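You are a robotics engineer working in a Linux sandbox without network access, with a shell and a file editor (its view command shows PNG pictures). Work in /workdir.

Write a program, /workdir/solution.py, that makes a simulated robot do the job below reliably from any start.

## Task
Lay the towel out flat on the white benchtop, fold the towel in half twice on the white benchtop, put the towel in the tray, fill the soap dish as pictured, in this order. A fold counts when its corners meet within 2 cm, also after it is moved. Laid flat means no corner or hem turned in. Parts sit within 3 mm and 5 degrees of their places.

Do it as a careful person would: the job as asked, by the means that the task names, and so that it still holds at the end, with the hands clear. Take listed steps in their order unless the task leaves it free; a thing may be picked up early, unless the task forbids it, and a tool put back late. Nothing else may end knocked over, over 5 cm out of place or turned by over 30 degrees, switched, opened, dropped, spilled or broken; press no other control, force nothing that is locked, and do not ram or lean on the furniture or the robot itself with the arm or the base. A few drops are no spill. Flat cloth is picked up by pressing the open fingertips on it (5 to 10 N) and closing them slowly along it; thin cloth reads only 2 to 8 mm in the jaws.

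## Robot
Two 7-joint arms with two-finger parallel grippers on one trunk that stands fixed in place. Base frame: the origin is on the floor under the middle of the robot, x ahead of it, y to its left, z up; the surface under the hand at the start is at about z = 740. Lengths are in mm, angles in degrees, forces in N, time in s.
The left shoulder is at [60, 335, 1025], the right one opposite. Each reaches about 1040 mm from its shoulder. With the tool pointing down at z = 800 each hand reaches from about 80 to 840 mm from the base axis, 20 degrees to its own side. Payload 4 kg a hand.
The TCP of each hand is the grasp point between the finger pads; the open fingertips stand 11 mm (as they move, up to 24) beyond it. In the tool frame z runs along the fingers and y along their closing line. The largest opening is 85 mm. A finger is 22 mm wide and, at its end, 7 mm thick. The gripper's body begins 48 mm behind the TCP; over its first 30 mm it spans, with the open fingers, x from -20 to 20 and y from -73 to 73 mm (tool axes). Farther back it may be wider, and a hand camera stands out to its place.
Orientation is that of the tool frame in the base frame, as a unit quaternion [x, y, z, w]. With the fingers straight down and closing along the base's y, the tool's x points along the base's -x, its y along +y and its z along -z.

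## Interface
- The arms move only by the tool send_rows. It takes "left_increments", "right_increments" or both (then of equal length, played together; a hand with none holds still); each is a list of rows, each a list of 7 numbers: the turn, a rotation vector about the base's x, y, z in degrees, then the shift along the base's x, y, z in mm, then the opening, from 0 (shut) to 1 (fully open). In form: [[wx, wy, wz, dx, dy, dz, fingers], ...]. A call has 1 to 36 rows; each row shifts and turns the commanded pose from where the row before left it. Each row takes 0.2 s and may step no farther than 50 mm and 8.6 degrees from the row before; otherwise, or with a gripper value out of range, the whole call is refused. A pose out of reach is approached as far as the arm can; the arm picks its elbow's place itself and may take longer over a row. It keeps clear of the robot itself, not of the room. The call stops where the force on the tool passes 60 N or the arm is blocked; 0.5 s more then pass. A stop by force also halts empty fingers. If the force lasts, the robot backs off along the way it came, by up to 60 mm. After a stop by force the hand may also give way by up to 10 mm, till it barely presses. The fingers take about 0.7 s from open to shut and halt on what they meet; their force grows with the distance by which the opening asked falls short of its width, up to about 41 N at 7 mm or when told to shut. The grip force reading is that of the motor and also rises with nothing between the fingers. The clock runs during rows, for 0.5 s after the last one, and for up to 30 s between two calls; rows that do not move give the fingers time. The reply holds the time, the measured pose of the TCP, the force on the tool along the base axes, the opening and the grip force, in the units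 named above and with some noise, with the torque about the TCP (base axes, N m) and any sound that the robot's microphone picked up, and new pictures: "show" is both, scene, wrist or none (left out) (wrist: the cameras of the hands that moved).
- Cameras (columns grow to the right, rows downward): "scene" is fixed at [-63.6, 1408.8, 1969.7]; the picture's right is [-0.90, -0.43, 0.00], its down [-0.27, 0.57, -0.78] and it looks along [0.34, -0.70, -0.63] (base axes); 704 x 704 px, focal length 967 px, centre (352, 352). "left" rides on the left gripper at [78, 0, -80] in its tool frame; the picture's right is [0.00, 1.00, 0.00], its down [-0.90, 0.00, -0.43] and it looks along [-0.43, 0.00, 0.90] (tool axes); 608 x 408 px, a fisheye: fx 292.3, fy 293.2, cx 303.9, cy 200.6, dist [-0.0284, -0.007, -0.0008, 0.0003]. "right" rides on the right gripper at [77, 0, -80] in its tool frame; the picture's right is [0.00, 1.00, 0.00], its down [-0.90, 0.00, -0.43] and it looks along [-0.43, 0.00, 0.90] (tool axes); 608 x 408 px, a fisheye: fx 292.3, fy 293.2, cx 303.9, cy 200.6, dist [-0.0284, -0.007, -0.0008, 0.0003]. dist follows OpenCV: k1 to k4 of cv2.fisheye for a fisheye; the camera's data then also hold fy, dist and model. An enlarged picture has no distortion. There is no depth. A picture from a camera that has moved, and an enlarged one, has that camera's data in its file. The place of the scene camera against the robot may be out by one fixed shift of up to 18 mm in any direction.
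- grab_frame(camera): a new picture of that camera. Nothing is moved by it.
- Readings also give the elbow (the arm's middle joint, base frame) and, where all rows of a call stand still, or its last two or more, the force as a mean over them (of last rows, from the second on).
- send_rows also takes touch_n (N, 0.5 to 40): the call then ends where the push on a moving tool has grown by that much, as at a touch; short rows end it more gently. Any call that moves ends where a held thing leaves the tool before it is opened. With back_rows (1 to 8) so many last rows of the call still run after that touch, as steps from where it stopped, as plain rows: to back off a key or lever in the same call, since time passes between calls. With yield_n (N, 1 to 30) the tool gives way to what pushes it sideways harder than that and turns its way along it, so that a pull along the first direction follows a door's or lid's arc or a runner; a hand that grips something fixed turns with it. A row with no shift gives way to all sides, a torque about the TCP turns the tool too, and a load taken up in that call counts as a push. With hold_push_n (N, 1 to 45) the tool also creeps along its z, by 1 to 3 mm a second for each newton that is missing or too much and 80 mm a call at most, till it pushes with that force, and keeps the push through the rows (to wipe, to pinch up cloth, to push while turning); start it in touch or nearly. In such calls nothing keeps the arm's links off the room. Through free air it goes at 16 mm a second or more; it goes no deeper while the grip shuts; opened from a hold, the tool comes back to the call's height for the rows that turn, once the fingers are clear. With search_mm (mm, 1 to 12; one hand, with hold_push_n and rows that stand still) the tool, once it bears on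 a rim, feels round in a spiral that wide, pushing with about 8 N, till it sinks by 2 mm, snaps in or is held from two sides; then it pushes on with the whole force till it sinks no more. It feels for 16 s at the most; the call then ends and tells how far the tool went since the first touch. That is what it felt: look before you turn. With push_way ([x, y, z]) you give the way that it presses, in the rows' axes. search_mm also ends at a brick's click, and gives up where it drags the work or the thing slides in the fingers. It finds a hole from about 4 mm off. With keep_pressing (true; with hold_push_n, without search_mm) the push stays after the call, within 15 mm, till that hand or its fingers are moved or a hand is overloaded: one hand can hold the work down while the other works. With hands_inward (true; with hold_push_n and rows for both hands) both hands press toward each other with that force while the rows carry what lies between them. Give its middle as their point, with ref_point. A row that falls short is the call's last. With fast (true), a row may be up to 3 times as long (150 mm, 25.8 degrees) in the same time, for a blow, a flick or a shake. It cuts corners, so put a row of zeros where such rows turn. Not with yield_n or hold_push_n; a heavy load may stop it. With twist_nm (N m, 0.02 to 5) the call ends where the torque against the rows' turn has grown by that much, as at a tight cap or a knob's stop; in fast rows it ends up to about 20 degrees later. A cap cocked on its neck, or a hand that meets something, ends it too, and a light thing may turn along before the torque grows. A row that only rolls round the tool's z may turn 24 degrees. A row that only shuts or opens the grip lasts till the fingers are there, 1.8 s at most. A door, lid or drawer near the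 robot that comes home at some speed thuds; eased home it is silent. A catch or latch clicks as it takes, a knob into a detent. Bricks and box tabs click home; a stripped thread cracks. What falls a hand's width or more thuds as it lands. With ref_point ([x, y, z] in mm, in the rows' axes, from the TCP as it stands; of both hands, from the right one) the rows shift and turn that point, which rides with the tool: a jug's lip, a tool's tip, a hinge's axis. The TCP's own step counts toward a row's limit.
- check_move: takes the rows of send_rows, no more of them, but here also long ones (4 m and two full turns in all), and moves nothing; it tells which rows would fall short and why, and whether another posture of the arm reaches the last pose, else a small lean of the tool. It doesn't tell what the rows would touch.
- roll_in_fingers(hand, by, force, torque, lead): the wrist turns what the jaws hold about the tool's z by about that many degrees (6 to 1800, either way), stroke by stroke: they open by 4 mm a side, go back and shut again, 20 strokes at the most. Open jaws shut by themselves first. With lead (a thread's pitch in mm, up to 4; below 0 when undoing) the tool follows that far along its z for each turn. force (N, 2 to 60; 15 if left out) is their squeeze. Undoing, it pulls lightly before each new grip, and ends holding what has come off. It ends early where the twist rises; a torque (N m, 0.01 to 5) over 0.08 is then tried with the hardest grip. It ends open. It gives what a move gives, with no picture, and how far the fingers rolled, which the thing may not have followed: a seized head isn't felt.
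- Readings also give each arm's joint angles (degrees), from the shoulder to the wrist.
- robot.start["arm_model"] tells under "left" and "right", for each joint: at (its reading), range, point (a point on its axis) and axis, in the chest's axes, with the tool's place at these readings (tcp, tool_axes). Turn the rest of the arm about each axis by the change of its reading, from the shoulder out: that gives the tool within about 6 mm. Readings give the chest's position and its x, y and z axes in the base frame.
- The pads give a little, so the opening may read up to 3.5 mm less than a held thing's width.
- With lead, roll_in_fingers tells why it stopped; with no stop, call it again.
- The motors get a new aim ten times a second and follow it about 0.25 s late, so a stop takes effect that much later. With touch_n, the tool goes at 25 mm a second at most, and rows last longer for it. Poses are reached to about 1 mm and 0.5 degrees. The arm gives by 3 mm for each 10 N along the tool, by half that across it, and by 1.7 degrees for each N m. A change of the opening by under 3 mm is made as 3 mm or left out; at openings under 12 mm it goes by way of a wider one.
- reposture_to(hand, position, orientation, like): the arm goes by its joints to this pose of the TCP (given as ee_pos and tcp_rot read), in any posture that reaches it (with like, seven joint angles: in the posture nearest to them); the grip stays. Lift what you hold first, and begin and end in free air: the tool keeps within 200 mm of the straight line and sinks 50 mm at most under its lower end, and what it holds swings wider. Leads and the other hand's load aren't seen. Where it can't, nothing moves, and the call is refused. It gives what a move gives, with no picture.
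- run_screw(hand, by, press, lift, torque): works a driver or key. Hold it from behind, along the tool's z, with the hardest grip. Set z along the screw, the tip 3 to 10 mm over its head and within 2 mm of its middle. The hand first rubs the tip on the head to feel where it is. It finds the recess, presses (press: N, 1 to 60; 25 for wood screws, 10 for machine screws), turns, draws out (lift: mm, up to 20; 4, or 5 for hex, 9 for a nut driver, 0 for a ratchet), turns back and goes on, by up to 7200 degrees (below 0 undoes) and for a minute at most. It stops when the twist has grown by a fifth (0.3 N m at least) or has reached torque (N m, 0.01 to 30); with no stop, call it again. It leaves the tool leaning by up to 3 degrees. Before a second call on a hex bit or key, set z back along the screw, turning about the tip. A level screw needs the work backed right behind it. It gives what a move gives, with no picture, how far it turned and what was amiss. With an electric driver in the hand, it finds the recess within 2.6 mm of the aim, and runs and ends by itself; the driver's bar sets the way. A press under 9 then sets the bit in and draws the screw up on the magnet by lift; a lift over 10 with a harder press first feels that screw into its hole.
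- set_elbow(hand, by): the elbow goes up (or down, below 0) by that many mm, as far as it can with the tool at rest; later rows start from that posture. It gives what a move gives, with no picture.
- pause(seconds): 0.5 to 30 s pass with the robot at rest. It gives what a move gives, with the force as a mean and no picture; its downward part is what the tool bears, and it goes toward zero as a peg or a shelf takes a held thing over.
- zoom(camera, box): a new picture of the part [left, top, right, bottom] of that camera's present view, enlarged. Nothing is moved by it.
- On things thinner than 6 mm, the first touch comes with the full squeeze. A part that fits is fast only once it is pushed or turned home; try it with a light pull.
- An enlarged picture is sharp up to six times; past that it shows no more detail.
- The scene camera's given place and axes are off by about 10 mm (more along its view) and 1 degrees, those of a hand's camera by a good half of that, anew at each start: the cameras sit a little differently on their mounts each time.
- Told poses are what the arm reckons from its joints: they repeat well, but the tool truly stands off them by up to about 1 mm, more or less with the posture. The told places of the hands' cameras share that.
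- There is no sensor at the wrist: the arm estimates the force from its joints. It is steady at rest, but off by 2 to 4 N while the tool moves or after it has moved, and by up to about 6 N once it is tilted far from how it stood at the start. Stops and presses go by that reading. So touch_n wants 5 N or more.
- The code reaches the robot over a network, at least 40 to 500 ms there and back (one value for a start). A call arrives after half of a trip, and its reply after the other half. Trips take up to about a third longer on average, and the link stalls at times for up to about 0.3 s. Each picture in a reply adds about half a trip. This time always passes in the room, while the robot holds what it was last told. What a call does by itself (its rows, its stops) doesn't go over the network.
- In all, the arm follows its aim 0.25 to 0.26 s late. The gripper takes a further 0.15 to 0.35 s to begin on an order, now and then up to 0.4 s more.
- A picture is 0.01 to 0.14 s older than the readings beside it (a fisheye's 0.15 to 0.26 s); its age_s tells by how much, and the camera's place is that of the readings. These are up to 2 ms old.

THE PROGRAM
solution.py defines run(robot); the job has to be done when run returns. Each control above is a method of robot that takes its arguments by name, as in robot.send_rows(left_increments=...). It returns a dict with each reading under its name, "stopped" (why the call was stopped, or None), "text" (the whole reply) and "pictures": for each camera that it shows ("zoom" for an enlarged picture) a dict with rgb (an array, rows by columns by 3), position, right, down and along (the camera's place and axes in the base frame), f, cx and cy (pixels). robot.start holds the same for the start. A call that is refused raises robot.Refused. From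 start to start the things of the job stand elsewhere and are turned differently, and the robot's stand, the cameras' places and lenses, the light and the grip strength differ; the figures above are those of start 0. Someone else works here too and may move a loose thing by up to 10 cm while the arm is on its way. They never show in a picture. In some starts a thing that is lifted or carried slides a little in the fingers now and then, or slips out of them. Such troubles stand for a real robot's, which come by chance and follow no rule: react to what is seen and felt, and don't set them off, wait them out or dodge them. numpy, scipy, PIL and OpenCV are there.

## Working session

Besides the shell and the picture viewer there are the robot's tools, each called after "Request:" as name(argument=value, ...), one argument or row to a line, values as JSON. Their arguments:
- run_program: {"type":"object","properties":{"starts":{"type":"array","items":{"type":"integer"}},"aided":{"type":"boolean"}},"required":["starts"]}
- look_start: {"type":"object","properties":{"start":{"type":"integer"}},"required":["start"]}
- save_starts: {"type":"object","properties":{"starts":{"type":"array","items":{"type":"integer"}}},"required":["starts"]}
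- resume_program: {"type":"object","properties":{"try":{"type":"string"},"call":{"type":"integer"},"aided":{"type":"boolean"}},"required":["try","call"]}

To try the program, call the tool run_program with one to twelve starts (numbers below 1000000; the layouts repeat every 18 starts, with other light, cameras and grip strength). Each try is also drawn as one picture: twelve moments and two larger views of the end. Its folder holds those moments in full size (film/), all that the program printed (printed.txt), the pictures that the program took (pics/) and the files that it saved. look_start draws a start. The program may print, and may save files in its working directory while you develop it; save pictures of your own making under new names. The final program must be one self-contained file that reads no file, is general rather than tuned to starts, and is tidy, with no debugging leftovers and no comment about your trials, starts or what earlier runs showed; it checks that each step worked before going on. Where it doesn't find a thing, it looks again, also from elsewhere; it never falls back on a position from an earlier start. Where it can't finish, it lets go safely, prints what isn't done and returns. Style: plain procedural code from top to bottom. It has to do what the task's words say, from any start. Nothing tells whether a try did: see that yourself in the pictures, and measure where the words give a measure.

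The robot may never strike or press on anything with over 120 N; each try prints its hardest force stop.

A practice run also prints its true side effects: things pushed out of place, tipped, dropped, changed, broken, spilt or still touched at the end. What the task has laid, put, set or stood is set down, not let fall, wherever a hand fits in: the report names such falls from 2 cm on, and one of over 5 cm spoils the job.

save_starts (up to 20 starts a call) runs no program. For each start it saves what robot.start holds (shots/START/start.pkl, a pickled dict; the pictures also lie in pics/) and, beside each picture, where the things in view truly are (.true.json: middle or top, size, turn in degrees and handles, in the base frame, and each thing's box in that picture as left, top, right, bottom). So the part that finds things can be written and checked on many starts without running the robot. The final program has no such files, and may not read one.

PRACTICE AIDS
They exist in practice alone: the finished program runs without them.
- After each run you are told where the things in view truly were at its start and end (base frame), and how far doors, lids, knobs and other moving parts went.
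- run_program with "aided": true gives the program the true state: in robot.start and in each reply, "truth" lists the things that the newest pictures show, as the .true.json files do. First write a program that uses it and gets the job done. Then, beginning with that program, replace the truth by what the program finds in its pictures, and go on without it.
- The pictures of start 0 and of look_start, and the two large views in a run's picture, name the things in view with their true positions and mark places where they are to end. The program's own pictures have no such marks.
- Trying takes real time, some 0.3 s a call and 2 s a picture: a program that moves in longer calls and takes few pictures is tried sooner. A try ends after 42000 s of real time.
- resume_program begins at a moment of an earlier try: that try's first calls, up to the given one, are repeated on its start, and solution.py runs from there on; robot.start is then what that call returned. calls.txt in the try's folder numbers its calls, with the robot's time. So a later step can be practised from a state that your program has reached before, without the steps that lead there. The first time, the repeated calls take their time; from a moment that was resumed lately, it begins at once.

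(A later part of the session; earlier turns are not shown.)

```bash
cd /workdir; wc -l src/*.py dev/*.py; cat src/a_vision.py
```

```text
   285 src/a_vision.py
   263 src/b_motion.py
   227 src/c_parts.py
   467 src/d_towel.py
    45 src/e_run.py
   208 dev/base.py
    20 dev/corn.py
   374 dev/d_towel_013.py
   387 dev/d_towel_026.py
    85 dev/dbg.py
    18 dev/e1.py
    18 dev/e2.py
    36 dev/e3.py
    32 dev/e4.py
    37 dev/e5.py
    17 dev/geo.py
     5 dev/lay.py
    54 dev/mock.py
    19 dev/mock2.py
    17 dev/mont.py
    16 dev/pics.py
    10 dev/reach2.py
    12 dev/sheet.py
     4 dev/st11.py
    11 dev/state.py
    27 dev/story.py
    10 dev/t1.py
    11 dev/t2.py
    12 dev/t3.py
    14 dev/v1.py
    34 dev/v2.py
    17 dev/v3.py
    32 dev/v4.py
    18 dev/v5.py
    12 dev/v6.py
    27 dev/v7.py
    13 dev/v8.py
    12 dev/x1.py
    24 dev/x2.py
    44 dev/x3.py
    40 dev/x3b.py
  3014 total
"""Lay the towel flat, fold it twice, put it in the tray, then fill the soap dish.

Lengths are in mm and angles in degrees, in the base frame. A "tip" is the lowest point of
the shut fingers. All looking is done with the right hand's camera.
"""
import cv2
import numpy as np
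from scipy.optimize import least_squares
from scipy.spatial.transform import Rotation

BENCH = 740.0
SHORT, LONG, DIAGONAL = 300.0, 400.0, 500.0
PINCH, INSET = 36.0, 14.0  # The opening for pinching a corner, and how far inside the hem.
TILTS = {'left': 10.0, 'right': 65.0}  # How far the wrists lead as the second fold lands.
ROUNDS = 30
DOWN = [0, 0, -1]
HANDS = ('left', 'right')
SIDE = {'left': 1, 'right': -1}
SHOULDER = {'left': np.array([60.0, 335, 1025]), 'right': np.array([60.0, -335, 1025])}
# Of each part: radius and height of the rim that it shows from above, its tint against the bench,
# the width that is gripped, how far the jaws squeeze it and how high their tips stand on it,
# how far it enters the dish's mouth before it is let go, and how high its foot sits in the dish.
PARTS = {
    'soap': dict(radius=24.0, height=16, rim=15.0, tint=(0.36, 1.05), grip=48, squeeze=4, hold=7.0, enters=7.0, seat=27),
    'grid': dict(radius=29.0, height=12, rim=12.0, tint=(0.27, 0.42), grip=58, squeeze=4, hold=5.5, enters=5.5, seat=5),
    'loofah': dict(radius=27.2, height=10, rim=8.0, tint=(0.0, 0.16), grip=55, squeeze=5, hold=4.0, enters=4.0, seat=17),
    'dish': dict(radius=35.0, height=50, rim=50.0, tint=(-0.55, -0.05), grip=70, squeeze=5, hold=25.0),
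    'lid': dict(radius=35.0, height=29, rim=8.0, tint=(-0.55, -0.05), grip=20, squeeze=6, hold=16.0, enters=5.0, seat=45),
}
FILLING = ('grid', 'loofah', 'soap', 'lid')

# What the program knows: the robot, its last reply, the openings asked, the camera's correction.
S = {}


class Mishap(Exception):
    """A move or a grip went wrong; the step may be tried again."""


class GiveUp(Exception):
    """A step cannot be finished."""


# ---------------------------------------------------------------- geometry

def vec(*values):
    return np.array(values, float)


def length(v):
    return float(np.linalg.norm(v))


def unit(v):
    return np.asarray(v, float) / max(length(v), 1e-9)


def heading(v):
    return float(np.degrees(np.arctan2(v[1], v[0])))


def along(angle):
    return vec(np.cos(np.radians(angle)), np.sin(np.radians(angle)))


def across(v):
    return vec(-v[1], v[0])


def wrap(angle, period=360):
    return (angle + period / 2) % period - period / 2


# ---------------------------------------------------------------- pictures

def project(picture, points, mount=None):
    """Pixels of base-frame points; mount is the camera's shift and turn in the tool frame."""
    mount = S['mount'] if mount is None else mount
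    tool = picture['tool']
    axes = np.array([picture['right'], picture['down'], picture['along']], float)
    axes = Rotation.from_rotvec(tool.apply(mount[3:]), degrees=True).apply(axes)
    rays = (np.asarray(points, float) - picture['position'] - tool.apply(mount[:3])) @ axes.T
    x, y, z = np.moveaxis(rays, -1, 0)
    if 'dist' in picture:
        radius = np.hypot(x, y) + 1e-9
        theta = np.arctan2(radius, z)
        scale = theta * (1 + sum(k * theta ** (2 * i + 2) for i, k in enumerate(picture['dist']))) / radius
    else:
        scale = 1 / np.maximum(z, 1e-3)
    return np.stack([picture['cx'] + picture['f'] * scale * x,
                     picture['cy'] + picture.get('fy', picture['f']) * scale * y], -1)


def sample(picture, points):
    """Redness, yellowness (both against the bench) and brightness at a grid of points; nan if unseen."""
    pixels = project(picture, points).astype(np.float32)
    rgb = cv2.remap(picture['rgb'].astype(np.float32), pixels[..., 0], pixels[..., 1], cv2.INTER_LINEAR,
                    borderValue=(np.nan,) * 3)
    red, green, blue = np.moveaxis(np.log(rgb + 10), -1, 0)
    return np.stack([red - green - S['white'][0], green - blue - S['white'][1], green], -1).astype(np.float32)


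def plan_view(picture, low, high, height, step):
    """The picture seen from above on a level plane: rows run along x, columns along y."""
    x, y = np.meshgrid(np.arange(low[0], high[0], step), np.arange(low[1], high[1], step), indexing='ij')
    return sample(picture, np.stack([x, y, np.full_like(x, BENCH + height, float)], -1))


def slopes(view, blur):
    smooth = cv2.GaussianBlur(view, (0, 0), blur) * np.float32([1.5, 1.5, 1])
    return [np.nan_to_num(np.gradient(smooth, axis=k)) for k in (0, 1)]


def biggest_outline(mask, low, step):
    """Outline of the mask's biggest patch as base-frame points, or None."""
    mask = cv2.morphologyEx(mask.astype(np.uint8), cv2.MORPH_OPEN, np.ones((3, 3), np.uint8))
    outlines = cv2.findContours(mask, cv2.RETR_EXTERNAL, cv2.CHAIN_APPROX_NONE)[0]
    if not outlines:
        return None
    return (max(outlines, key=cv2.contourArea)[:, 0, ::-1] * step + np.asarray(low)).astype(np.float32)


def cloth_mask(view):
    return (view[..., 0] > 0.21) & (view[..., 1] < 0.36 * view[..., 0] + 0.02) & (view[..., 1] > -0.08)


def wood_mask(view):
    return (view[..., 0] > 0.12) & (view[..., 1] > 0.36 * view[..., 0] + 0.02)


def ring_fit(view, radius, step):
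    """For each place, the share of a circle round it that runs along an edge."""
    gx, gy = slopes(view, 1.0)
    power = (gx ** 2 + gy ** 2).sum(-1)
    power = 0.6 * power + 0.4 * cv2.dilate(power, np.ones((7, 7), np.uint8)) + 0.008 ** 2
    reach = int(radius / step) + 4
    x, y = np.mgrid[-reach:reach + 1, -reach:reach + 1]
    ring = np.exp(-0.5 * (np.hypot(x, y) - radius / step) ** 2)
    ring /= ring.sum()
    angle = 2 * np.arctan2(y, x)
    return (cv2.filter2D((gx ** 2 - gy ** 2).sum(-1) / power, -1, ring * np.cos(angle))
            + cv2.filter2D(2 * (gx * gy).sum(-1) / power, -1, ring * np.sin(angle)))


def disc_mean(image, radius, hole):
    reach = int(radius)
    x, y = np.mgrid[-reach:reach + 1, -reach:reach + 1]
    disc = ((hole <= np.hypot(x, y)) & (np.hypot(x, y) <= radius)).astype(np.float32)
    return cv2.filter2D(np.nan_to_num(image), -1, disc / disc.sum())


def spot_part(picture, name, low, high, step, lift=0.0, taken=()):
    """The likeliest place of a part within a box, and how well it fits there (up to about 1)."""
    part = PARTS[name]
    low, high = np.asarray(low) - 45, np.asarray(high) + 45
    view = plan_view(picture, low, high, part['rim'] + lift, step)
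    fit = ring_fit(view, part['radius'], step)
    if name == 'dish':
        fit = 0.55 * (fit + ring_fit(view, part['radius'] - 4.5, step))
    if name == 'lid':
        fit = 0.75 * fit + 0.35 * ring_fit(plan_view(picture, low, high, 28 + lift, step), 10, step)
    tint = disc_mean(view[..., :2], (part['radius'] - 1) / step, 30 / step if name == 'dish' else 0)
    own = vec(*part['tint'])
    share = tint @ own / (own @ own)
    off = np.abs(tint @ across(unit(own)))
    weakest = 0.15 if name in ('dish', 'lid') else 0.45
    fit = fit * np.clip(share / weakest, 0, 1) * np.clip(3.2 - share, 0, 1)
    fit = fit * np.clip(2 - off / (0.05 + 0.22 * length(own)), 0, 1)
    for place in taken:
        cv2.circle(fit, tuple(int(i) for i in ((place - low) / step)[::-1]), int(40 / step), 0, -1)
    margin = int(45 / step)
    fit = fit[margin:-margin, margin:-margin]
    best = np.unravel_index(fit.argmax(), fit.shape)
    return low + (np.array(best) + margin) * step, float(fit[best])


def fit_rim(picture, name, centre, lift=0.0):
    """The middle of a part to a fraction of a mm, from its outline along 90 spokes."""
    part = PARTS[name]
    spokes = np.array([along(a) for a in range(0, 360, 4)])
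    soft = name == 'loofah'
    terms = np.c_[spokes, np.ones(90), soft * np.array([along(2 * a) for a in range(0, 360, 4)])]
    for width in (4.0, 3.0) if soft else (3.0, 1.5):
        radii = part['radius'] + np.arange(-width, width + 0.01, 0.1)
        wall_seen = spokes @ (picture['position'][:2] - centre) > part['radius']
        heights = BENCH + lift + np.where(wall_seen & (name != 'dish'), 1, part['rim'])
        points = np.zeros((len(spokes), len(radii), 3))
        points[..., :2] = centre + spokes[:, None] * radii[:, None]
        points[..., 2] = heights[:, None]
        view = cv2.GaussianBlur(sample(picture, points), (0, 0), 2.5, sigmaY=0.7)
        weights = (0, 1, 0) if name == 'soap' else (1.5, 1.5, 1)
        edges = np.nan_to_num(np.linalg.norm(np.gradient(view, axis=1) * weights, axis=-1))
        found = radii[edges.argmax(1)] - part['radius']
        fit = least_squares(lambda p: terms @ p - found, np.zeros(5), loss='cauchy', f_scale=0.25 + 0.25 * soft)
        centre = centre + fit.x[:2]
    return centre, float(np.mean(np.abs(fit.fun) < 0.6 + 0.4 * soft))


def first_line(view, start, least):
    """Going down from row start, the first row along which a straight edge crosses most of the view."""
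    slope = cv2.blur(slopes(view, 0.8)[0], (31, 1))
    crest = np.linalg.norm(slope - cv2.blur(slope, (1, 15)), axis=-1)
    share = np.clip(crest / 0.012, 0, 1).mean(1)
    hits = [row for row in range(min(start, len(share) - 1), 6, -1) if share[row] > least]
    if not hits:
        return None
    return hits[0] - 6 + int(np.linalg.norm(slope, axis=-1).mean(1)[hits[0] - 6:hits[0] + 1].argmax())


def find_tray(picture, low, high):
    """Middle of the tray and heading of its long side, or None."""
    view = cv2.blur(plan_view(picture, low, high, 24, 2.0), (3, 3))
    wood = cv2.morphologyEx(wood_mask(view).astype(np.uint8), cv2.MORPH_OPEN, np.ones((5, 5), np.uint8))
    outline = biggest_outline(cv2.morphologyEx(wood, cv2.MORPH_CLOSE, np.ones((9, 9), np.uint8)), low, 2.0)
    if outline is None:
        return None
    centre, size, angle = cv2.minAreaRect(outline)
    if not (205 < min(size) < 255 and 255 < max(size) < 305):
        return None
    return vec(*centre), wrap(angle + (90 if size[1] > size[0] else 0), 180)


def fit_mount(sights, guess):
    """The camera's shift and turn on the hand that make all sights of the soap agree."""
    def misses(p):
        soap = vec(p[6], p[7], BENCH + 8)
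        errors = [(project(picture, soap, p[:6]) - pixel) * length(soap - picture['position']) / picture['f'] / 0.3
                  for picture, pixel in sights]
        return np.r_[np.ravel(errors), p[:3] / 5, p[3:6] / 0.5]
    fit = least_squares(misses, np.r_[np.zeros(6), guess])
    return fit.x[:6], 0.3 * float(np.abs(fit.fun[:-6]).max())


def fit_leg(points):
    """A straight line through points that run away from a corner: its middle, way and worst miss."""
    middle = points.mean(0)
    way = np.linalg.svd(points - middle)[2][0]
    way = way * np.sign(way @ (points[-1] - points[0]))
    return middle, way, float(np.abs((points - middle) @ across(way)).max())


def find_corners(outline, creases, low):
    """Tips of the outline. 'sure' tells how much each looks like a bare corner of the towel."""
    steps = np.r_[0, np.cumsum(np.linalg.norm(np.diff(outline, axis=0), axis=1))]
    line = np.stack([np.interp(np.arange(steps[-1]), steps, outline[:, k]) for k in (0, 1)], -1)
    line = sum(np.roll(line, k, 0) for k in range(-2, 3)) / 5
    back, ahead = np.roll(line, 18, 0) - line, np.roll(line, -18, 0) - line
    angles = np.abs(wrap(np.degrees(np.arctan2(*back.T[::-1]) - np.arctan2(*ahead.T[::-1]))))
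    corners = []
    for i in np.argsort(angles):
        if angles[i] > 130 and corners:
            break
        if angles[i] > angles.take(range(i - 20, i + 21), mode='wrap').min():
            continue
        if cv2.pointPolygonTest(outline, tuple(map(float, line[i] + (back[i] + ahead[i]) / 2)), False) < 0:
            continue
        legs = [fit_leg(line.take(i + sign * np.arange(7, 42), 0, mode='wrap')) for sign in (1, -1)]
        (p, u, miss_u), (q, v, miss_v) = legs
        angle = np.degrees(np.arccos(np.clip(u @ v, -1, 1)))
        point = p + u * ((q - p) @ across(v)) / (u @ across(v)) if 50 < angle < 130 else line[i]
        wedge = np.array([line[i] + a * u + b * v for a in range(7, 48, 2) for b in range(7, 48, 2) if min(a, b) < 36])
        cells = np.clip((wedge - low).astype(int), 0, np.array(creases.shape) - 1)
        flaws = vec((angle - 90) / 16, max(miss_u, miss_v) / 3.5, length(point - line[i]) / 8,
                    np.percentile(creases[cells[:, 0], cells[:, 1]], 97) / 0.07)
        corners.append(dict(point=point if length(point - line[i]) < 6 else line[i], legs=(u, v),
                            inward=unit(u + v), sure=float(np.exp(-flaws @ flaws)),
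                            square=abs(angle - 90) < 24 and length(point - line[i]) < 7))
    return corners


def edge_share(towel, a, b):
    """How much of the way from a to b runs along a visible edge: a hem that nothing lies over."""
    way = unit(b - a)
    points = a + np.linspace(40, 290, 64)[:, None, None] * way + np.arange(-14, 15)[:, None] * across(way)
    cells = np.clip((points - towel['low']).astype(int), 0, np.array(towel['edges'].shape) - 1)
    return float(np.clip(towel['edges'][cells[..., 0], cells[..., 1]].max(1) / 0.04, 0, 1).mean())


def fit_rectangle(outline):
    """The outline's bounding rectangle: middle, way of its long side, size, and its widest gap to the cloth."""
    box = cv2.boxPoints(cv2.minAreaRect(outline)).astype(float)
    sides = sorted((box[1] - box[0], box[2] - box[1]), key=length)
    rim = [box[k] + (box[k - 1] - box[k]) * t for k in range(4) for t in np.arange(0, 1, 0.05)]
    gap = max(-cv2.pointPolygonTest(outline, tuple(map(float, p)), True) for p in rim)
    return dict(middle=box.mean(0), way=unit(sides[1]), size=vec(length(sides[0]), length(sides[1])), gap=gap)
```

```bash
cd /workdir; cat src/b_motion.py src/c_parts.py
```

```text
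# ---------------------------------------------------------------- moving

def pose(hand):
    return vec(*S['reply'][hand + '_ee_pos']), Rotation.from_quat(S['reply'][hand + '_tcp_rot'])


def width_of(hand):
    return S['reply'][hand + '_width']


def finger_reach(width):
    """How far the fingertips stand beyond the TCP at this opening."""
    return np.sqrt(57.15 ** 2 - (width / 2 - 5.2) ** 2) - 32.5


def tip_of(hand):
    """Place of the fingertips, with their height over the bench."""
    position, turn = pose(hand)
    return position + turn.apply([0, 0, finger_reach(width_of(hand))]) - [0, 0, BENCH]


def middle_yaw(hand, place):
    """The yaw in the middle of the last joint's range. The fingers close along yaw + 90."""
    return heading(np.asarray(place)[:2] - SHOULDER[hand][:2]) - 10 * SIDE[hand] + 180


def yaw_of(hand):
    position, turn = pose(hand)
    middle = middle_yaw(hand, position)
    return middle + wrap(heading(turn.apply([0, 1, 0])) - 90 - middle)


def yaw_to_close(hand, place, way, later_turn=0.0):
    """Of the two yaws that close the fingers along a way, the one that leaves room for a later turn."""
    middle = middle_yaw(hand, place) - later_turn / 2
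    return middle + wrap(heading(way) - 90 - middle, 180)


def reach_margin(hand, position, fingers):
    """By how much the wrist is neither too near the shoulder nor too far from it."""
    arm = length(position - 310 * fingers - SHOULDER[hand])
    return min(arm - 256, 715 - arm)


def within_reach(hand, position, fingers):
    """Whether the arm, elbow up, reaches this TCP position with the fingers pointing this way."""
    if reach_margin(hand, position, fingers) < 0:
        return False
    arm = position - 310 * fingers - SHOULDER[hand]
    bend = np.arccos(np.clip((length(arm) ** 2 + 314 ** 2 - 420 ** 2) / (2 * 314 * length(arm)), -1, 1))
    rise = np.arcsin(unit(arm)[2]) - bend
    return vec(*(unit(arm[:2]) * np.cos(rise)), np.sin(rise)) @ fingers > np.cos(np.radians(111))


def hand_pose(hand, tip, yaw, lean=(0.0, 0.0), width=0.0, level=False):
    """TCP pose that puts the lowest fingertip at tip, with the wrist leaning the way of lean by its length.

    The wrist leans further toward the shoulder, or away from it, where the arm would not reach.
    With level, it leans only so that both fingertips stay equally high.
    """
    tip = vec(*tip) + [0, 0, BENCH]
    middle = middle_yaw(hand, tip)
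    yaw = np.clip(yaw, middle - 145, middle + 145)
    homeward = unit((SHOULDER[hand] - tip)[:2]) * (1 if length((SHOULDER[hand] - tip)[:2]) > 380 else -1)
    for extra in range(76):
        tilt = homeward * extra + lean
        if level:
            tilt = along(yaw) * (tilt @ along(yaw))
        turn = (Rotation.from_rotvec([-tilt[1], tilt[0], 0], degrees=True)
                * Rotation.from_euler('yz', [180, yaw], degrees=True))
        axes = turn.as_matrix()
        position = tip - axes[:, 2] * finger_reach(width) + [0, 0, 11 * abs(axes[2, 0]) + 7 * abs(axes[2, 1])]
        if within_reach(hand, position, axes[:, 2]):
            break
    return position, turn


def lean_at(hand, place, other=None):
    """Leans that keep the hand off what stands at the back of the bench, and off the other hand."""
    back = np.interp(place[0] - S['edge'], (210, 300), (0, 20))
    aside = 0 if other is None else np.interp(abs(other[1] - place[1]), (60, 260), (27, 0))
    return vec(-back, SIDE[hand] * aside)


def move(paths, step=45.0, rows=1, rest=0, **options):
    """Drive each hand through its list of (position, turn, opening); None keeps what was."""
    now = {hand: (*pose(hand), S['asked'][hand]) for hand in paths}
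    plan = {hand: [] for hand in paths}
    for goals in zip(*paths.values()):
        legs = {}
        for hand, goal in zip(paths, goals):
            old = now[hand]
            new = now[hand] = tuple(o if g is None else g for g, o in zip(goal, old))
            legs[hand] = ((new[1] * old[1].inv()).as_rotvec(degrees=True), new[0] - old[0], old[2], new[2])
        count = max(rows, *(int(np.ceil(max(length(w) / 8.3, length(d) / step))) for w, d, _, _ in legs.values()))
        for hand, (w, d, first, last) in legs.items():
            plan[hand] += [[*w / count, *d / count, (first + (last - first) * (i + 1) / count) / 85]
                           for i in range(count)]
    for hand in paths:
        S['asked'][hand] = now[hand][2]
        plan[hand] = np.array(plan[hand] + [[0] * 6 + [now[hand][2] / 85]] * rest, float).tolist()
    for first in range(0, len(plan[hand]), 36):
        S['reply'] = S['robot'].send_rows(**{h + '_increments': plan[h][first:first + 36] for h in paths}, **options)
        if S['reply']['stopped']:
            break
    if options:
        return bool(S['reply']['stopped'])
    for hand in paths:
        if length(pose(hand)[0] - now[hand][0]) > 20:
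            raise Mishap(f"the {hand} hand did not get there: {S['reply']['stopped'] or 'out of reach'}")
    return False


def shift(hands, by, **options):
    return move({hand: [(pose(hand)[0] + by, None, None)] for hand in hands}, **options)


def grip(hands, width, **options):
    return move({hand: [(None, None, width)] for hand in hands}, **options)


def travel(goals, clear=110.0):
    """Take hands over everything on the bench to their goals (tip, yaw, lean, width, level)."""
    paths = {}
    for hand, (tip, yaw, lean, width, level) in goals.items():
        start, first_yaw = tip_of(hand), yaw_of(hand)
        up = vec(*start[:2], max(start[2], clear))
        over = vec(*tip[:2], max(tip[2], clear))
        halfway = (up + over) / 2
        paths[hand] = [(pose(hand)[0] + up - start, None, None),
                       (*hand_pose(hand, halfway, (first_yaw + yaw) / 2, lean_at(hand, halfway)), width),
                       (*hand_pose(hand, over, yaw, lean, width, level), width),
                       (*hand_pose(hand, tip, yaw, lean, width, level), width)]
    move(paths)


def parked(hand):
    return vec(330, 580 * SIDE[hand], 340), 180, vec(0, 0), 85, False


def posture_for(hand, position, turn):
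    """Joint angles for a pose with the elbow up and the last joint near the middle of its range."""
    model = S['robot'].start['arm_model'][hand]
    bearing = heading(position - SHOULDER[hand])
    joints = vec(-SIDE[hand] * bearing, 40, -20, 70, 10, 70, SIDE[hand] * bearing)
    for _ in range(60):
        spin, offset, axes, points = np.eye(3), vec(*S['robot'].start['chest position']), [], []
        for axis, point, angle in zip(model['axis'], model['point'], joints - model['at']):
            axes.append(spin @ axis)
            points.append(spin @ point + offset)
            own = Rotation.from_rotvec(unit(axis) * angle, degrees=True).as_matrix()
            spin, offset = spin @ own, offset + spin @ (point - own @ point)
        tcp = spin @ model['tcp'] + offset
        twist = turn * Rotation.from_matrix(spin @ np.array(model['tool_axes']).T).inv()
        jacobian = np.array([np.r_[np.cross(a, tcp - p), 300 * a] for a, p in zip(axes, points)]).T
        jacobian[:, 2] = 0
        change = np.degrees(np.linalg.solve(jacobian.T @ jacobian + 100 * np.eye(7),
                                            jacobian.T @ np.r_[position - tcp, 300 * twist.as_rotvec()]))
        joints += change / max(1, np.abs(change).max() / 15)
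    return joints


def take_posture(hand, goal):
    position, turn = hand_pose(hand, *goal)
    try:
        S['reply'] = S['robot'].reposture_to(hand=hand, position=position.tolist(), orientation=turn.as_quat().tolist(),
                                             like=posture_for(hand, position, turn).tolist())
    except S['robot'].Refused:
        travel({hand: goal})


# ---------------------------------------------------------------- looking

def photo(box=None):
    """A picture from the right hand: the whole view, or a box of it enlarged."""
    if box is None:
        picture = S['robot'].grab_frame(camera='right')['pictures']['right']
    else:
        picture = S['robot'].zoom(camera='right', box=[int(v) for v in box])['pictures']['zoom']
    return dict(picture, position=vec(*picture['position']), tool=pose('right')[1])


def close_up(whole, place, height, radius):
    """An enlarged picture of what lies round a place."""
    point = vec(*place, BENCH + height)
    half = int(np.clip(radius * whole['f'] / length(point - whole['position']), 36, 150))
    middle = np.clip(project(whole, point), half, np.array(whole['rgb'].shape[1::-1]) - half).astype(int)
    return photo(np.r_[middle - half, middle + half])


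def look_down(place, height):
    """Hold the camera high over a place; gives the whole view and its middle enlarged."""
    travel({'right': (vec(place[0] - 50, place[1], height), 180, vec(-13, 0), 85, False)})
    return photo(), photo([152, 0, 456, 304])


def survey():
    """Find the bench's front and right edges, the towel and the tray."""
    for x, y in ((490, -80), (430, -40), (540, -130)):
        travel({'right': (vec(x, y, 480), 180, vec(-18, 0), 85, False)})
        picture, low = photo(), vec(150, -700)
        S['white'] = vec(0, 0)
        S['white'] = np.nanmedian(plan_view(picture, (450, -400), (750, 400), 0, 4.0)[..., :2], axis=(0, 1))
        view = plan_view(picture, low, (950, 700), 0, 2.0)
        towel = biggest_outline(cloth_mask(view), low, 2.0)
        if towel is None:
            continue
        row, column = ((towel.min(0) - low) / 2).astype(int)
        front = first_line(view[:, 150:550], row, 0.72)
        right = front and first_line(view[front + 10:front + 160].swapaxes(0, 1).copy(), column - 80, 0.95)
        tray = right and find_tray(picture, (low[0] + 2 * front, towel[:, 1].mean()), (1000, 700))
        if tray:
            S['edge'], S['right end'] = low + (2 * front, 2 * right)
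            S['tray'], S['towel'] = tray, towel
            return
    raise GiveUp('the bench, the towel and the tray were not all found')


def find_parts():
    """Where the soap dish's loose parts lie, seen from high up. Those not seen are looked for from elsewhere."""
    low, high = vec(S['edge'] + 20, S['right end'] + 20), vec(S['edge'] + 520, S['right end'] + 640)
    wanted, found = [name for name in PARTS if name not in S['fitted']], {}

    def search(picture, names):
        places, total = dict(found), 0.0
        for name in names:
            place, fit = spot_part(picture, name, low, high, 1.0, taken=places.values())
            if fit > 0.45:
                places[name], total = place, total + fit
        return total, places

    for dx, dy in ((200, 250), (150, 150), (260, 380), (330, 200)):
        picture = look_down((S['edge'] + dx, S['right end'] + dy), 400)[1]
        for names in (('soap', 'grid', 'loofah'), ('dish', 'lid')):
            names = [name for name in names if name in wanted and name not in found]
            found = max((search(picture, order) for order in (names, names[::-1])), key=lambda result: result[0])[1]
        if len(found) == len(wanted):
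            S['parts'] = found
            return
    raise GiveUp('not found: ' + ', '.join(name for name in wanted if name not in found))


def calibrate():
    """Work out how the right camera sits on its hand, by looking at the soap from five sides."""
    for _ in range(3):
        soap, pictures = S['parts']['soap'], []
        x = min(soap[0] - 50, S['edge'] + 150)
        for tip, yaw, lean in (((x, soap[1] + 230, 340), 180, -13), ((x, soap[1] - 200, 340), 180, -13),
                               ((*soap, 120), 270, 0), ((*soap, 120), 180, 0), ((*soap, 120), 90, 0)):
            travel({'right': (vec(*tip), yaw, vec(lean, 0), 85, False)})
            pictures.append(close_up(photo(), soap, 8, 70))
        for _ in range(2):
            places = [spot_part(picture, 'soap', soap - 30, soap + 30, 0.7)[0] for picture in pictures]
            sights = [(picture, project(picture, vec(*fit_rim(picture, 'soap', place)[0], BENCH + 8)))
                      for picture, place in zip(pictures, places)]
            S['mount'], miss = fit_mount(sights, soap)
        if miss < 0.8:
            return
        S['mount'] = np.zeros(6)
        find_parts()
    raise GiveUp('the camera could not be calibrated')


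# ---------------------------------------------------------------- the soap dish's parts

def tray_outline():
    middle, bearing = S['tray']
    u = along(bearing)
    return np.float32([middle + 138 * a * u + 113 * b * across(u) for a, b in ((1, 1), (1, -1), (-1, -1), (-1, 1))])


def room_at(place, without):
    """Distance from a place to the nearest other part, or to the towel."""
    gaps = [length(place - other) - PARTS[name]['radius'] for name, other in S['parts'].items() if name != without]
    return min(gaps + [-cv2.pointPolygonTest(S['towel'], tuple(map(float, place)), True)])


def best_grip(name, places):
    """The yaw and turn that reach all these places and leave the fingers and the camera most room."""
    def merit(yaw, turn):
        fingers = turn.apply([0, 0, 1])
        if not all(within_reach('right', vec(*place, BENCH + z), fingers) for place in places for z in (30, 120)):
            return -1000
        out = PARTS[name]['grip'] / 2 + 14
        room = min(room_at(place + sign * out * along(yaw + 90), name) for place in places for sign in (1, -1))
        camera = max(place[0] - 100 * along(yaw)[0] for place in places) - S['edge']
        return min(room, 28) - 0.2 * max(0, camera - 380) - 57 * length(fingers[:2]) - abs(yaw - 180) / 100

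    return max(((yaw, hand_pose('right', (*place, height), yaw, level=True)[1]) for yaw in range(75, 286, 15)
                for place in places for height in (0, 110)), key=lambda choice: merit(*choice))


def hover_camera(place, yaw, height, width):
    """Hold the right camera straight over a place and take the whole view."""
    travel({'right': (vec(*(place + 78 * along(yaw)), height), yaw, vec(0, 0), width, False)}, clear=95)
    return photo()


def measure(whole, name, guess, lift=0.0, within=35):
    """The exact middle of a part that should lie near guess, or None."""
    picture = close_up(whole, guess, PARTS[name]['rim'] + lift, 80)
    place, fit = spot_part(picture, name, guess - within, guess + within, 0.7, lift)
    if fit < (0.15 if name == 'loofah' else 0.3):
        return None
    place, share = fit_rim(picture, name, place, lift)
    return place if share > 0.5 else None


def pick_part(name, goal):
    """Grip a part by its top. Gives the yaw, and how far the middle of the part's foot is from the TCP."""
    part = PARTS[name]
    yaw, turn = best_grip(name, [S['parts'][name], goal])
    wide = min(part['grip'] + 16, 85)
    place = measure(hover_camera(S['parts'][name], yaw, 110, wide), name, S['parts'][name])
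    if place is None:
        raise Mishap(f'the {name} is not where it was')
    S['parts'][name] = place
    fingers = turn.apply([0, 0, finger_reach(part['grip'])])
    position = vec(*place, BENCH + part['hold']) - fingers
    move({'right': [(position + [0, 0, 95], turn, wide), (position + [0, 0, 56 - part['hold']], turn, wide)]})
    if move({'right': [(position, turn, wide)]}, step=5, touch_n=10):
        raise Mishap(f'the fingers met something beside the {name}')
    grip(['right'], part['grip'] - part['squeeze'], rows=3, rest=3)
    S['held'] = name
    check_part()
    return yaw, vec(*place, BENCH) - pose('right')[0]


def check_part():
    """A hard part keeps the jaws wider than asked for as long as it is between them."""
    name = S['held']
    empty = name != 'loofah' and width_of('right') < S['asked']['right'] + 1.5
    if empty or 'left the tool' in str(S['reply']['stopped']):
        S['held'] = None
        raise Mishap(f'the {name} is not in the fingers')


def clearance(name, start, goal):
    """How high a part must be lifted to pass what lies between two places."""
    path = np.linspace(start, goal, 40)
    heights = [PARTS[other]['height'] + 12 for other, place in S['parts'].items() if other != name
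               and np.linalg.norm(path - place, axis=1).min() < PARTS[name]['radius'] + PARTS[other]['radius'] + 16]
    on_towel = max(cv2.pointPolygonTest(S['towel'], tuple(map(float, p)), True) for p in path[8:]) > -45
    return max(heights + [85 if on_towel else 10])


def carry_part(offset, goal, lift):
    """Take the held part's foot over a place, at this height above the bench."""
    here = pose('right')[0]
    there = vec(*goal, BENCH + lift) - offset
    try:
        move({'right': [(vec(*here[:2], max(here[2], there[2])), None, None),
                        (vec(*there[:2], max(here[2], there[2])), None, None), (there, None, None)]}, step=25)
    finally:
        check_part()


def offset_in_hand(name, offset):
    """Where the held part really sits in the fingers; it may have slid or been lost."""
    foot = pose('right')[0] + offset
    place = measure(photo(), name, foot[:2], foot[2] - BENCH, 12)
    if place is None:
        raise Mishap(f'the {name} is not seen in the fingers')
    return vec(*place, foot[2]) - pose('right')[0]


def let_go_of_part():
    """Open and rise; a part that is still held is first set down where there is room."""
    name, S['held'] = S['held'], None
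    if name and tip_of('right')[2] > PARTS[name]['hold'] + 3:
        place = free_place(name, S['right end'] + 450, tip_of('right')[:2])
        here = tip_of('right')
        move({'right': [(pose('right')[0] + vec(*(spot - here[:2]), height - here[2]), None, None)
                        for spot, height in ((here[:2], 100), (place, 100), (place, PARTS[name]['hold'] + 20))]})
        shift(['right'], vec(0, 0, -20), step=4, touch_n=8)
        S['parts'][name] = place
    grip(['right'], min(85, width_of('right') + 14), rows=2, rest=2)
    shift(['right'], vec(0, 0, max(0, 100 - tip_of('right')[2])), step=30)


def move_part(name, goal):
    offset = pick_part(name, goal)[1]
    lift = clearance(name, S['parts'][name], goal)
    carry_part(offset, goal, lift)
    if shift(['right'], vec(0, 0, -lift), step=5, touch_n=8) and pose('right')[0][2] + offset[2] > BENCH + 9:
        check_part()
        raise Mishap(f'something lies where the {name} was to go')
    S['held'], S['parts'][name] = None, goal
    let_go_of_part()


def free_place(name, leftmost, near):
    """A roomy place on the bench for a part, no further left than leftmost."""
    places = [vec(x, y) for x in np.arange(S['edge'] + 45, S['edge'] + 311, 8)
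              for y in np.arange(S['right end'] + 42, max(leftmost, S['right end'] + 43), 8)
              if length((x, y) - SHOULDER['right'][:2]) < 675
              and (name == 'dish' or length((x, y) - S['dish home']) > 60)]
    places = sorted(places, key=lambda p: min(room_at(p, name), 65) - 0.01 * length(p - near) - 0.03 * p[1])
    return max(places[::-1][:200], key=lambda p: min(room_at(p, name), 65) - 0.1 * clearance(name, near, p))


def put_dish_back():
    home = S['dish home']
    for _ in range(5):
        find_parts()
        goal = max((home + r * along(a) for r in (0, 15, 30) for a in range(0, 360, 30)),
                   key=lambda p: min(room_at(p, 'dish'), 55))
        if length(S['parts']['dish'] - home) < 40 or room_at(goal, 'dish') < 42:
            return
        try:
            move_part('dish', goal)
        except Mishap:
            let_go_of_part()


def make_room():
    """Move parts that lie where the towel is to be spread to the right end of the bench."""
    limit = min(S['left end'] - 555, folding_place()[1] - 305)
    limits = {name: limit - 35 * (name == 'dish') for name in PARTS}
    for _ in range(12):
        inside = [name for name, place in S['parts'].items()
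                  if place[1] > limits[name] + 8 and place[0] < S['edge'] + 410]
        if not inside:
            return
        name = 'dish' if 'dish' in inside else min(inside, key=lambda n: S['parts'][n][1])
        try:
            move_part(name, free_place(name, limits[name], S['parts'][name]))
            if len(inside) == 1:
                find_parts()
        except Mishap:
            let_go_of_part()
            find_parts()
    raise GiveUp('no room could be made for the towel')


def insert_part(name):
    """Carry a part to the dish, lower it into the mouth and let go."""
    part, dish = PARTS[name], S['parts']['dish']
    yaw, offset = pick_part(name, dish)
    rim = BENCH + PARTS['dish']['rim']
    carry_part(offset, dish + 78 * along(yaw), rim + 30 - BENCH)
    dish = measure(photo(), 'dish', dish)
    if dish is None:
        raise Mishap('the dish is not where it was')
    S['parts']['dish'] = dish
    offset = offset_in_hand(name, offset)
    position = vec(*dish, rim) - offset
    move({'right': [(position + [0, 0, 25], None, None), (position + [0, 0, 5], None, None)]}, step=25)
    move({'right': [(position + [0, 0, 3], None, None)]})
    shift(['right'], vec(0, 0, -part['enters'] - 6), step=2, touch_n=7)
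    entered = position[2] - pose('right')[0][2]
    if not part['enters'] - 2.5 < entered < part['enters'] + 2.5:
        raise Mishap(f'the {name} did not go into the dish')
    if name == 'lid':
        shift(['right'], vec(0, 0, 0), rows=5, hold_push_n=12)
    else:
        shift(['right'], vec(0, 0, 1.5))
    S['held'] = None
    let_go_of_part()


def sits_in_dish(name):
    """Whether the part is seen in its seat: by its rim round the dish's middle, and the grid by its slats."""
    dish = S['parts']['dish']
    picture = close_up(hover_camera(dish, 180, 130, 85), dish, 50, 70)
    dish, fit = spot_part(picture, 'lid' if name == 'lid' else 'dish', dish - 12, dish + 12, 0.7,
                          PARTS['lid']['seat'] * (name == 'lid'))
    if name == 'lid':
        return fit > 0.42 and length(dish - S['parts']['dish']) < 8
    patch = np.nan_to_num(plan_view(picture, dish - 16, dish + 16, 17, 0.5))
    slats = np.median(np.abs(cv2.GaussianBlur(patch[..., 2], (0, 0), 2) - cv2.GaussianBlur(patch[..., 2], (0, 0), 6.3)))
    if name == 'grid':
        return fit > 0.2 and slats > 0.024 and np.median(patch[..., 1]) > 0.025
    return slats < 0.024 and spot_part(picture, name, dish - 8, dish + 8, 0.7, PARTS[name]['seat'])[1] > 0.42


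def fit_part(name):
    for _ in range(6):
        try:
            insert_part(name)
        except Mishap:
            let_go_of_part()
        if sits_in_dish(name):
            S['fitted'].append(name)
            del S['parts'][name]
            return
        find_parts()
    raise GiveUp(f'the {name} could not be put in')
```

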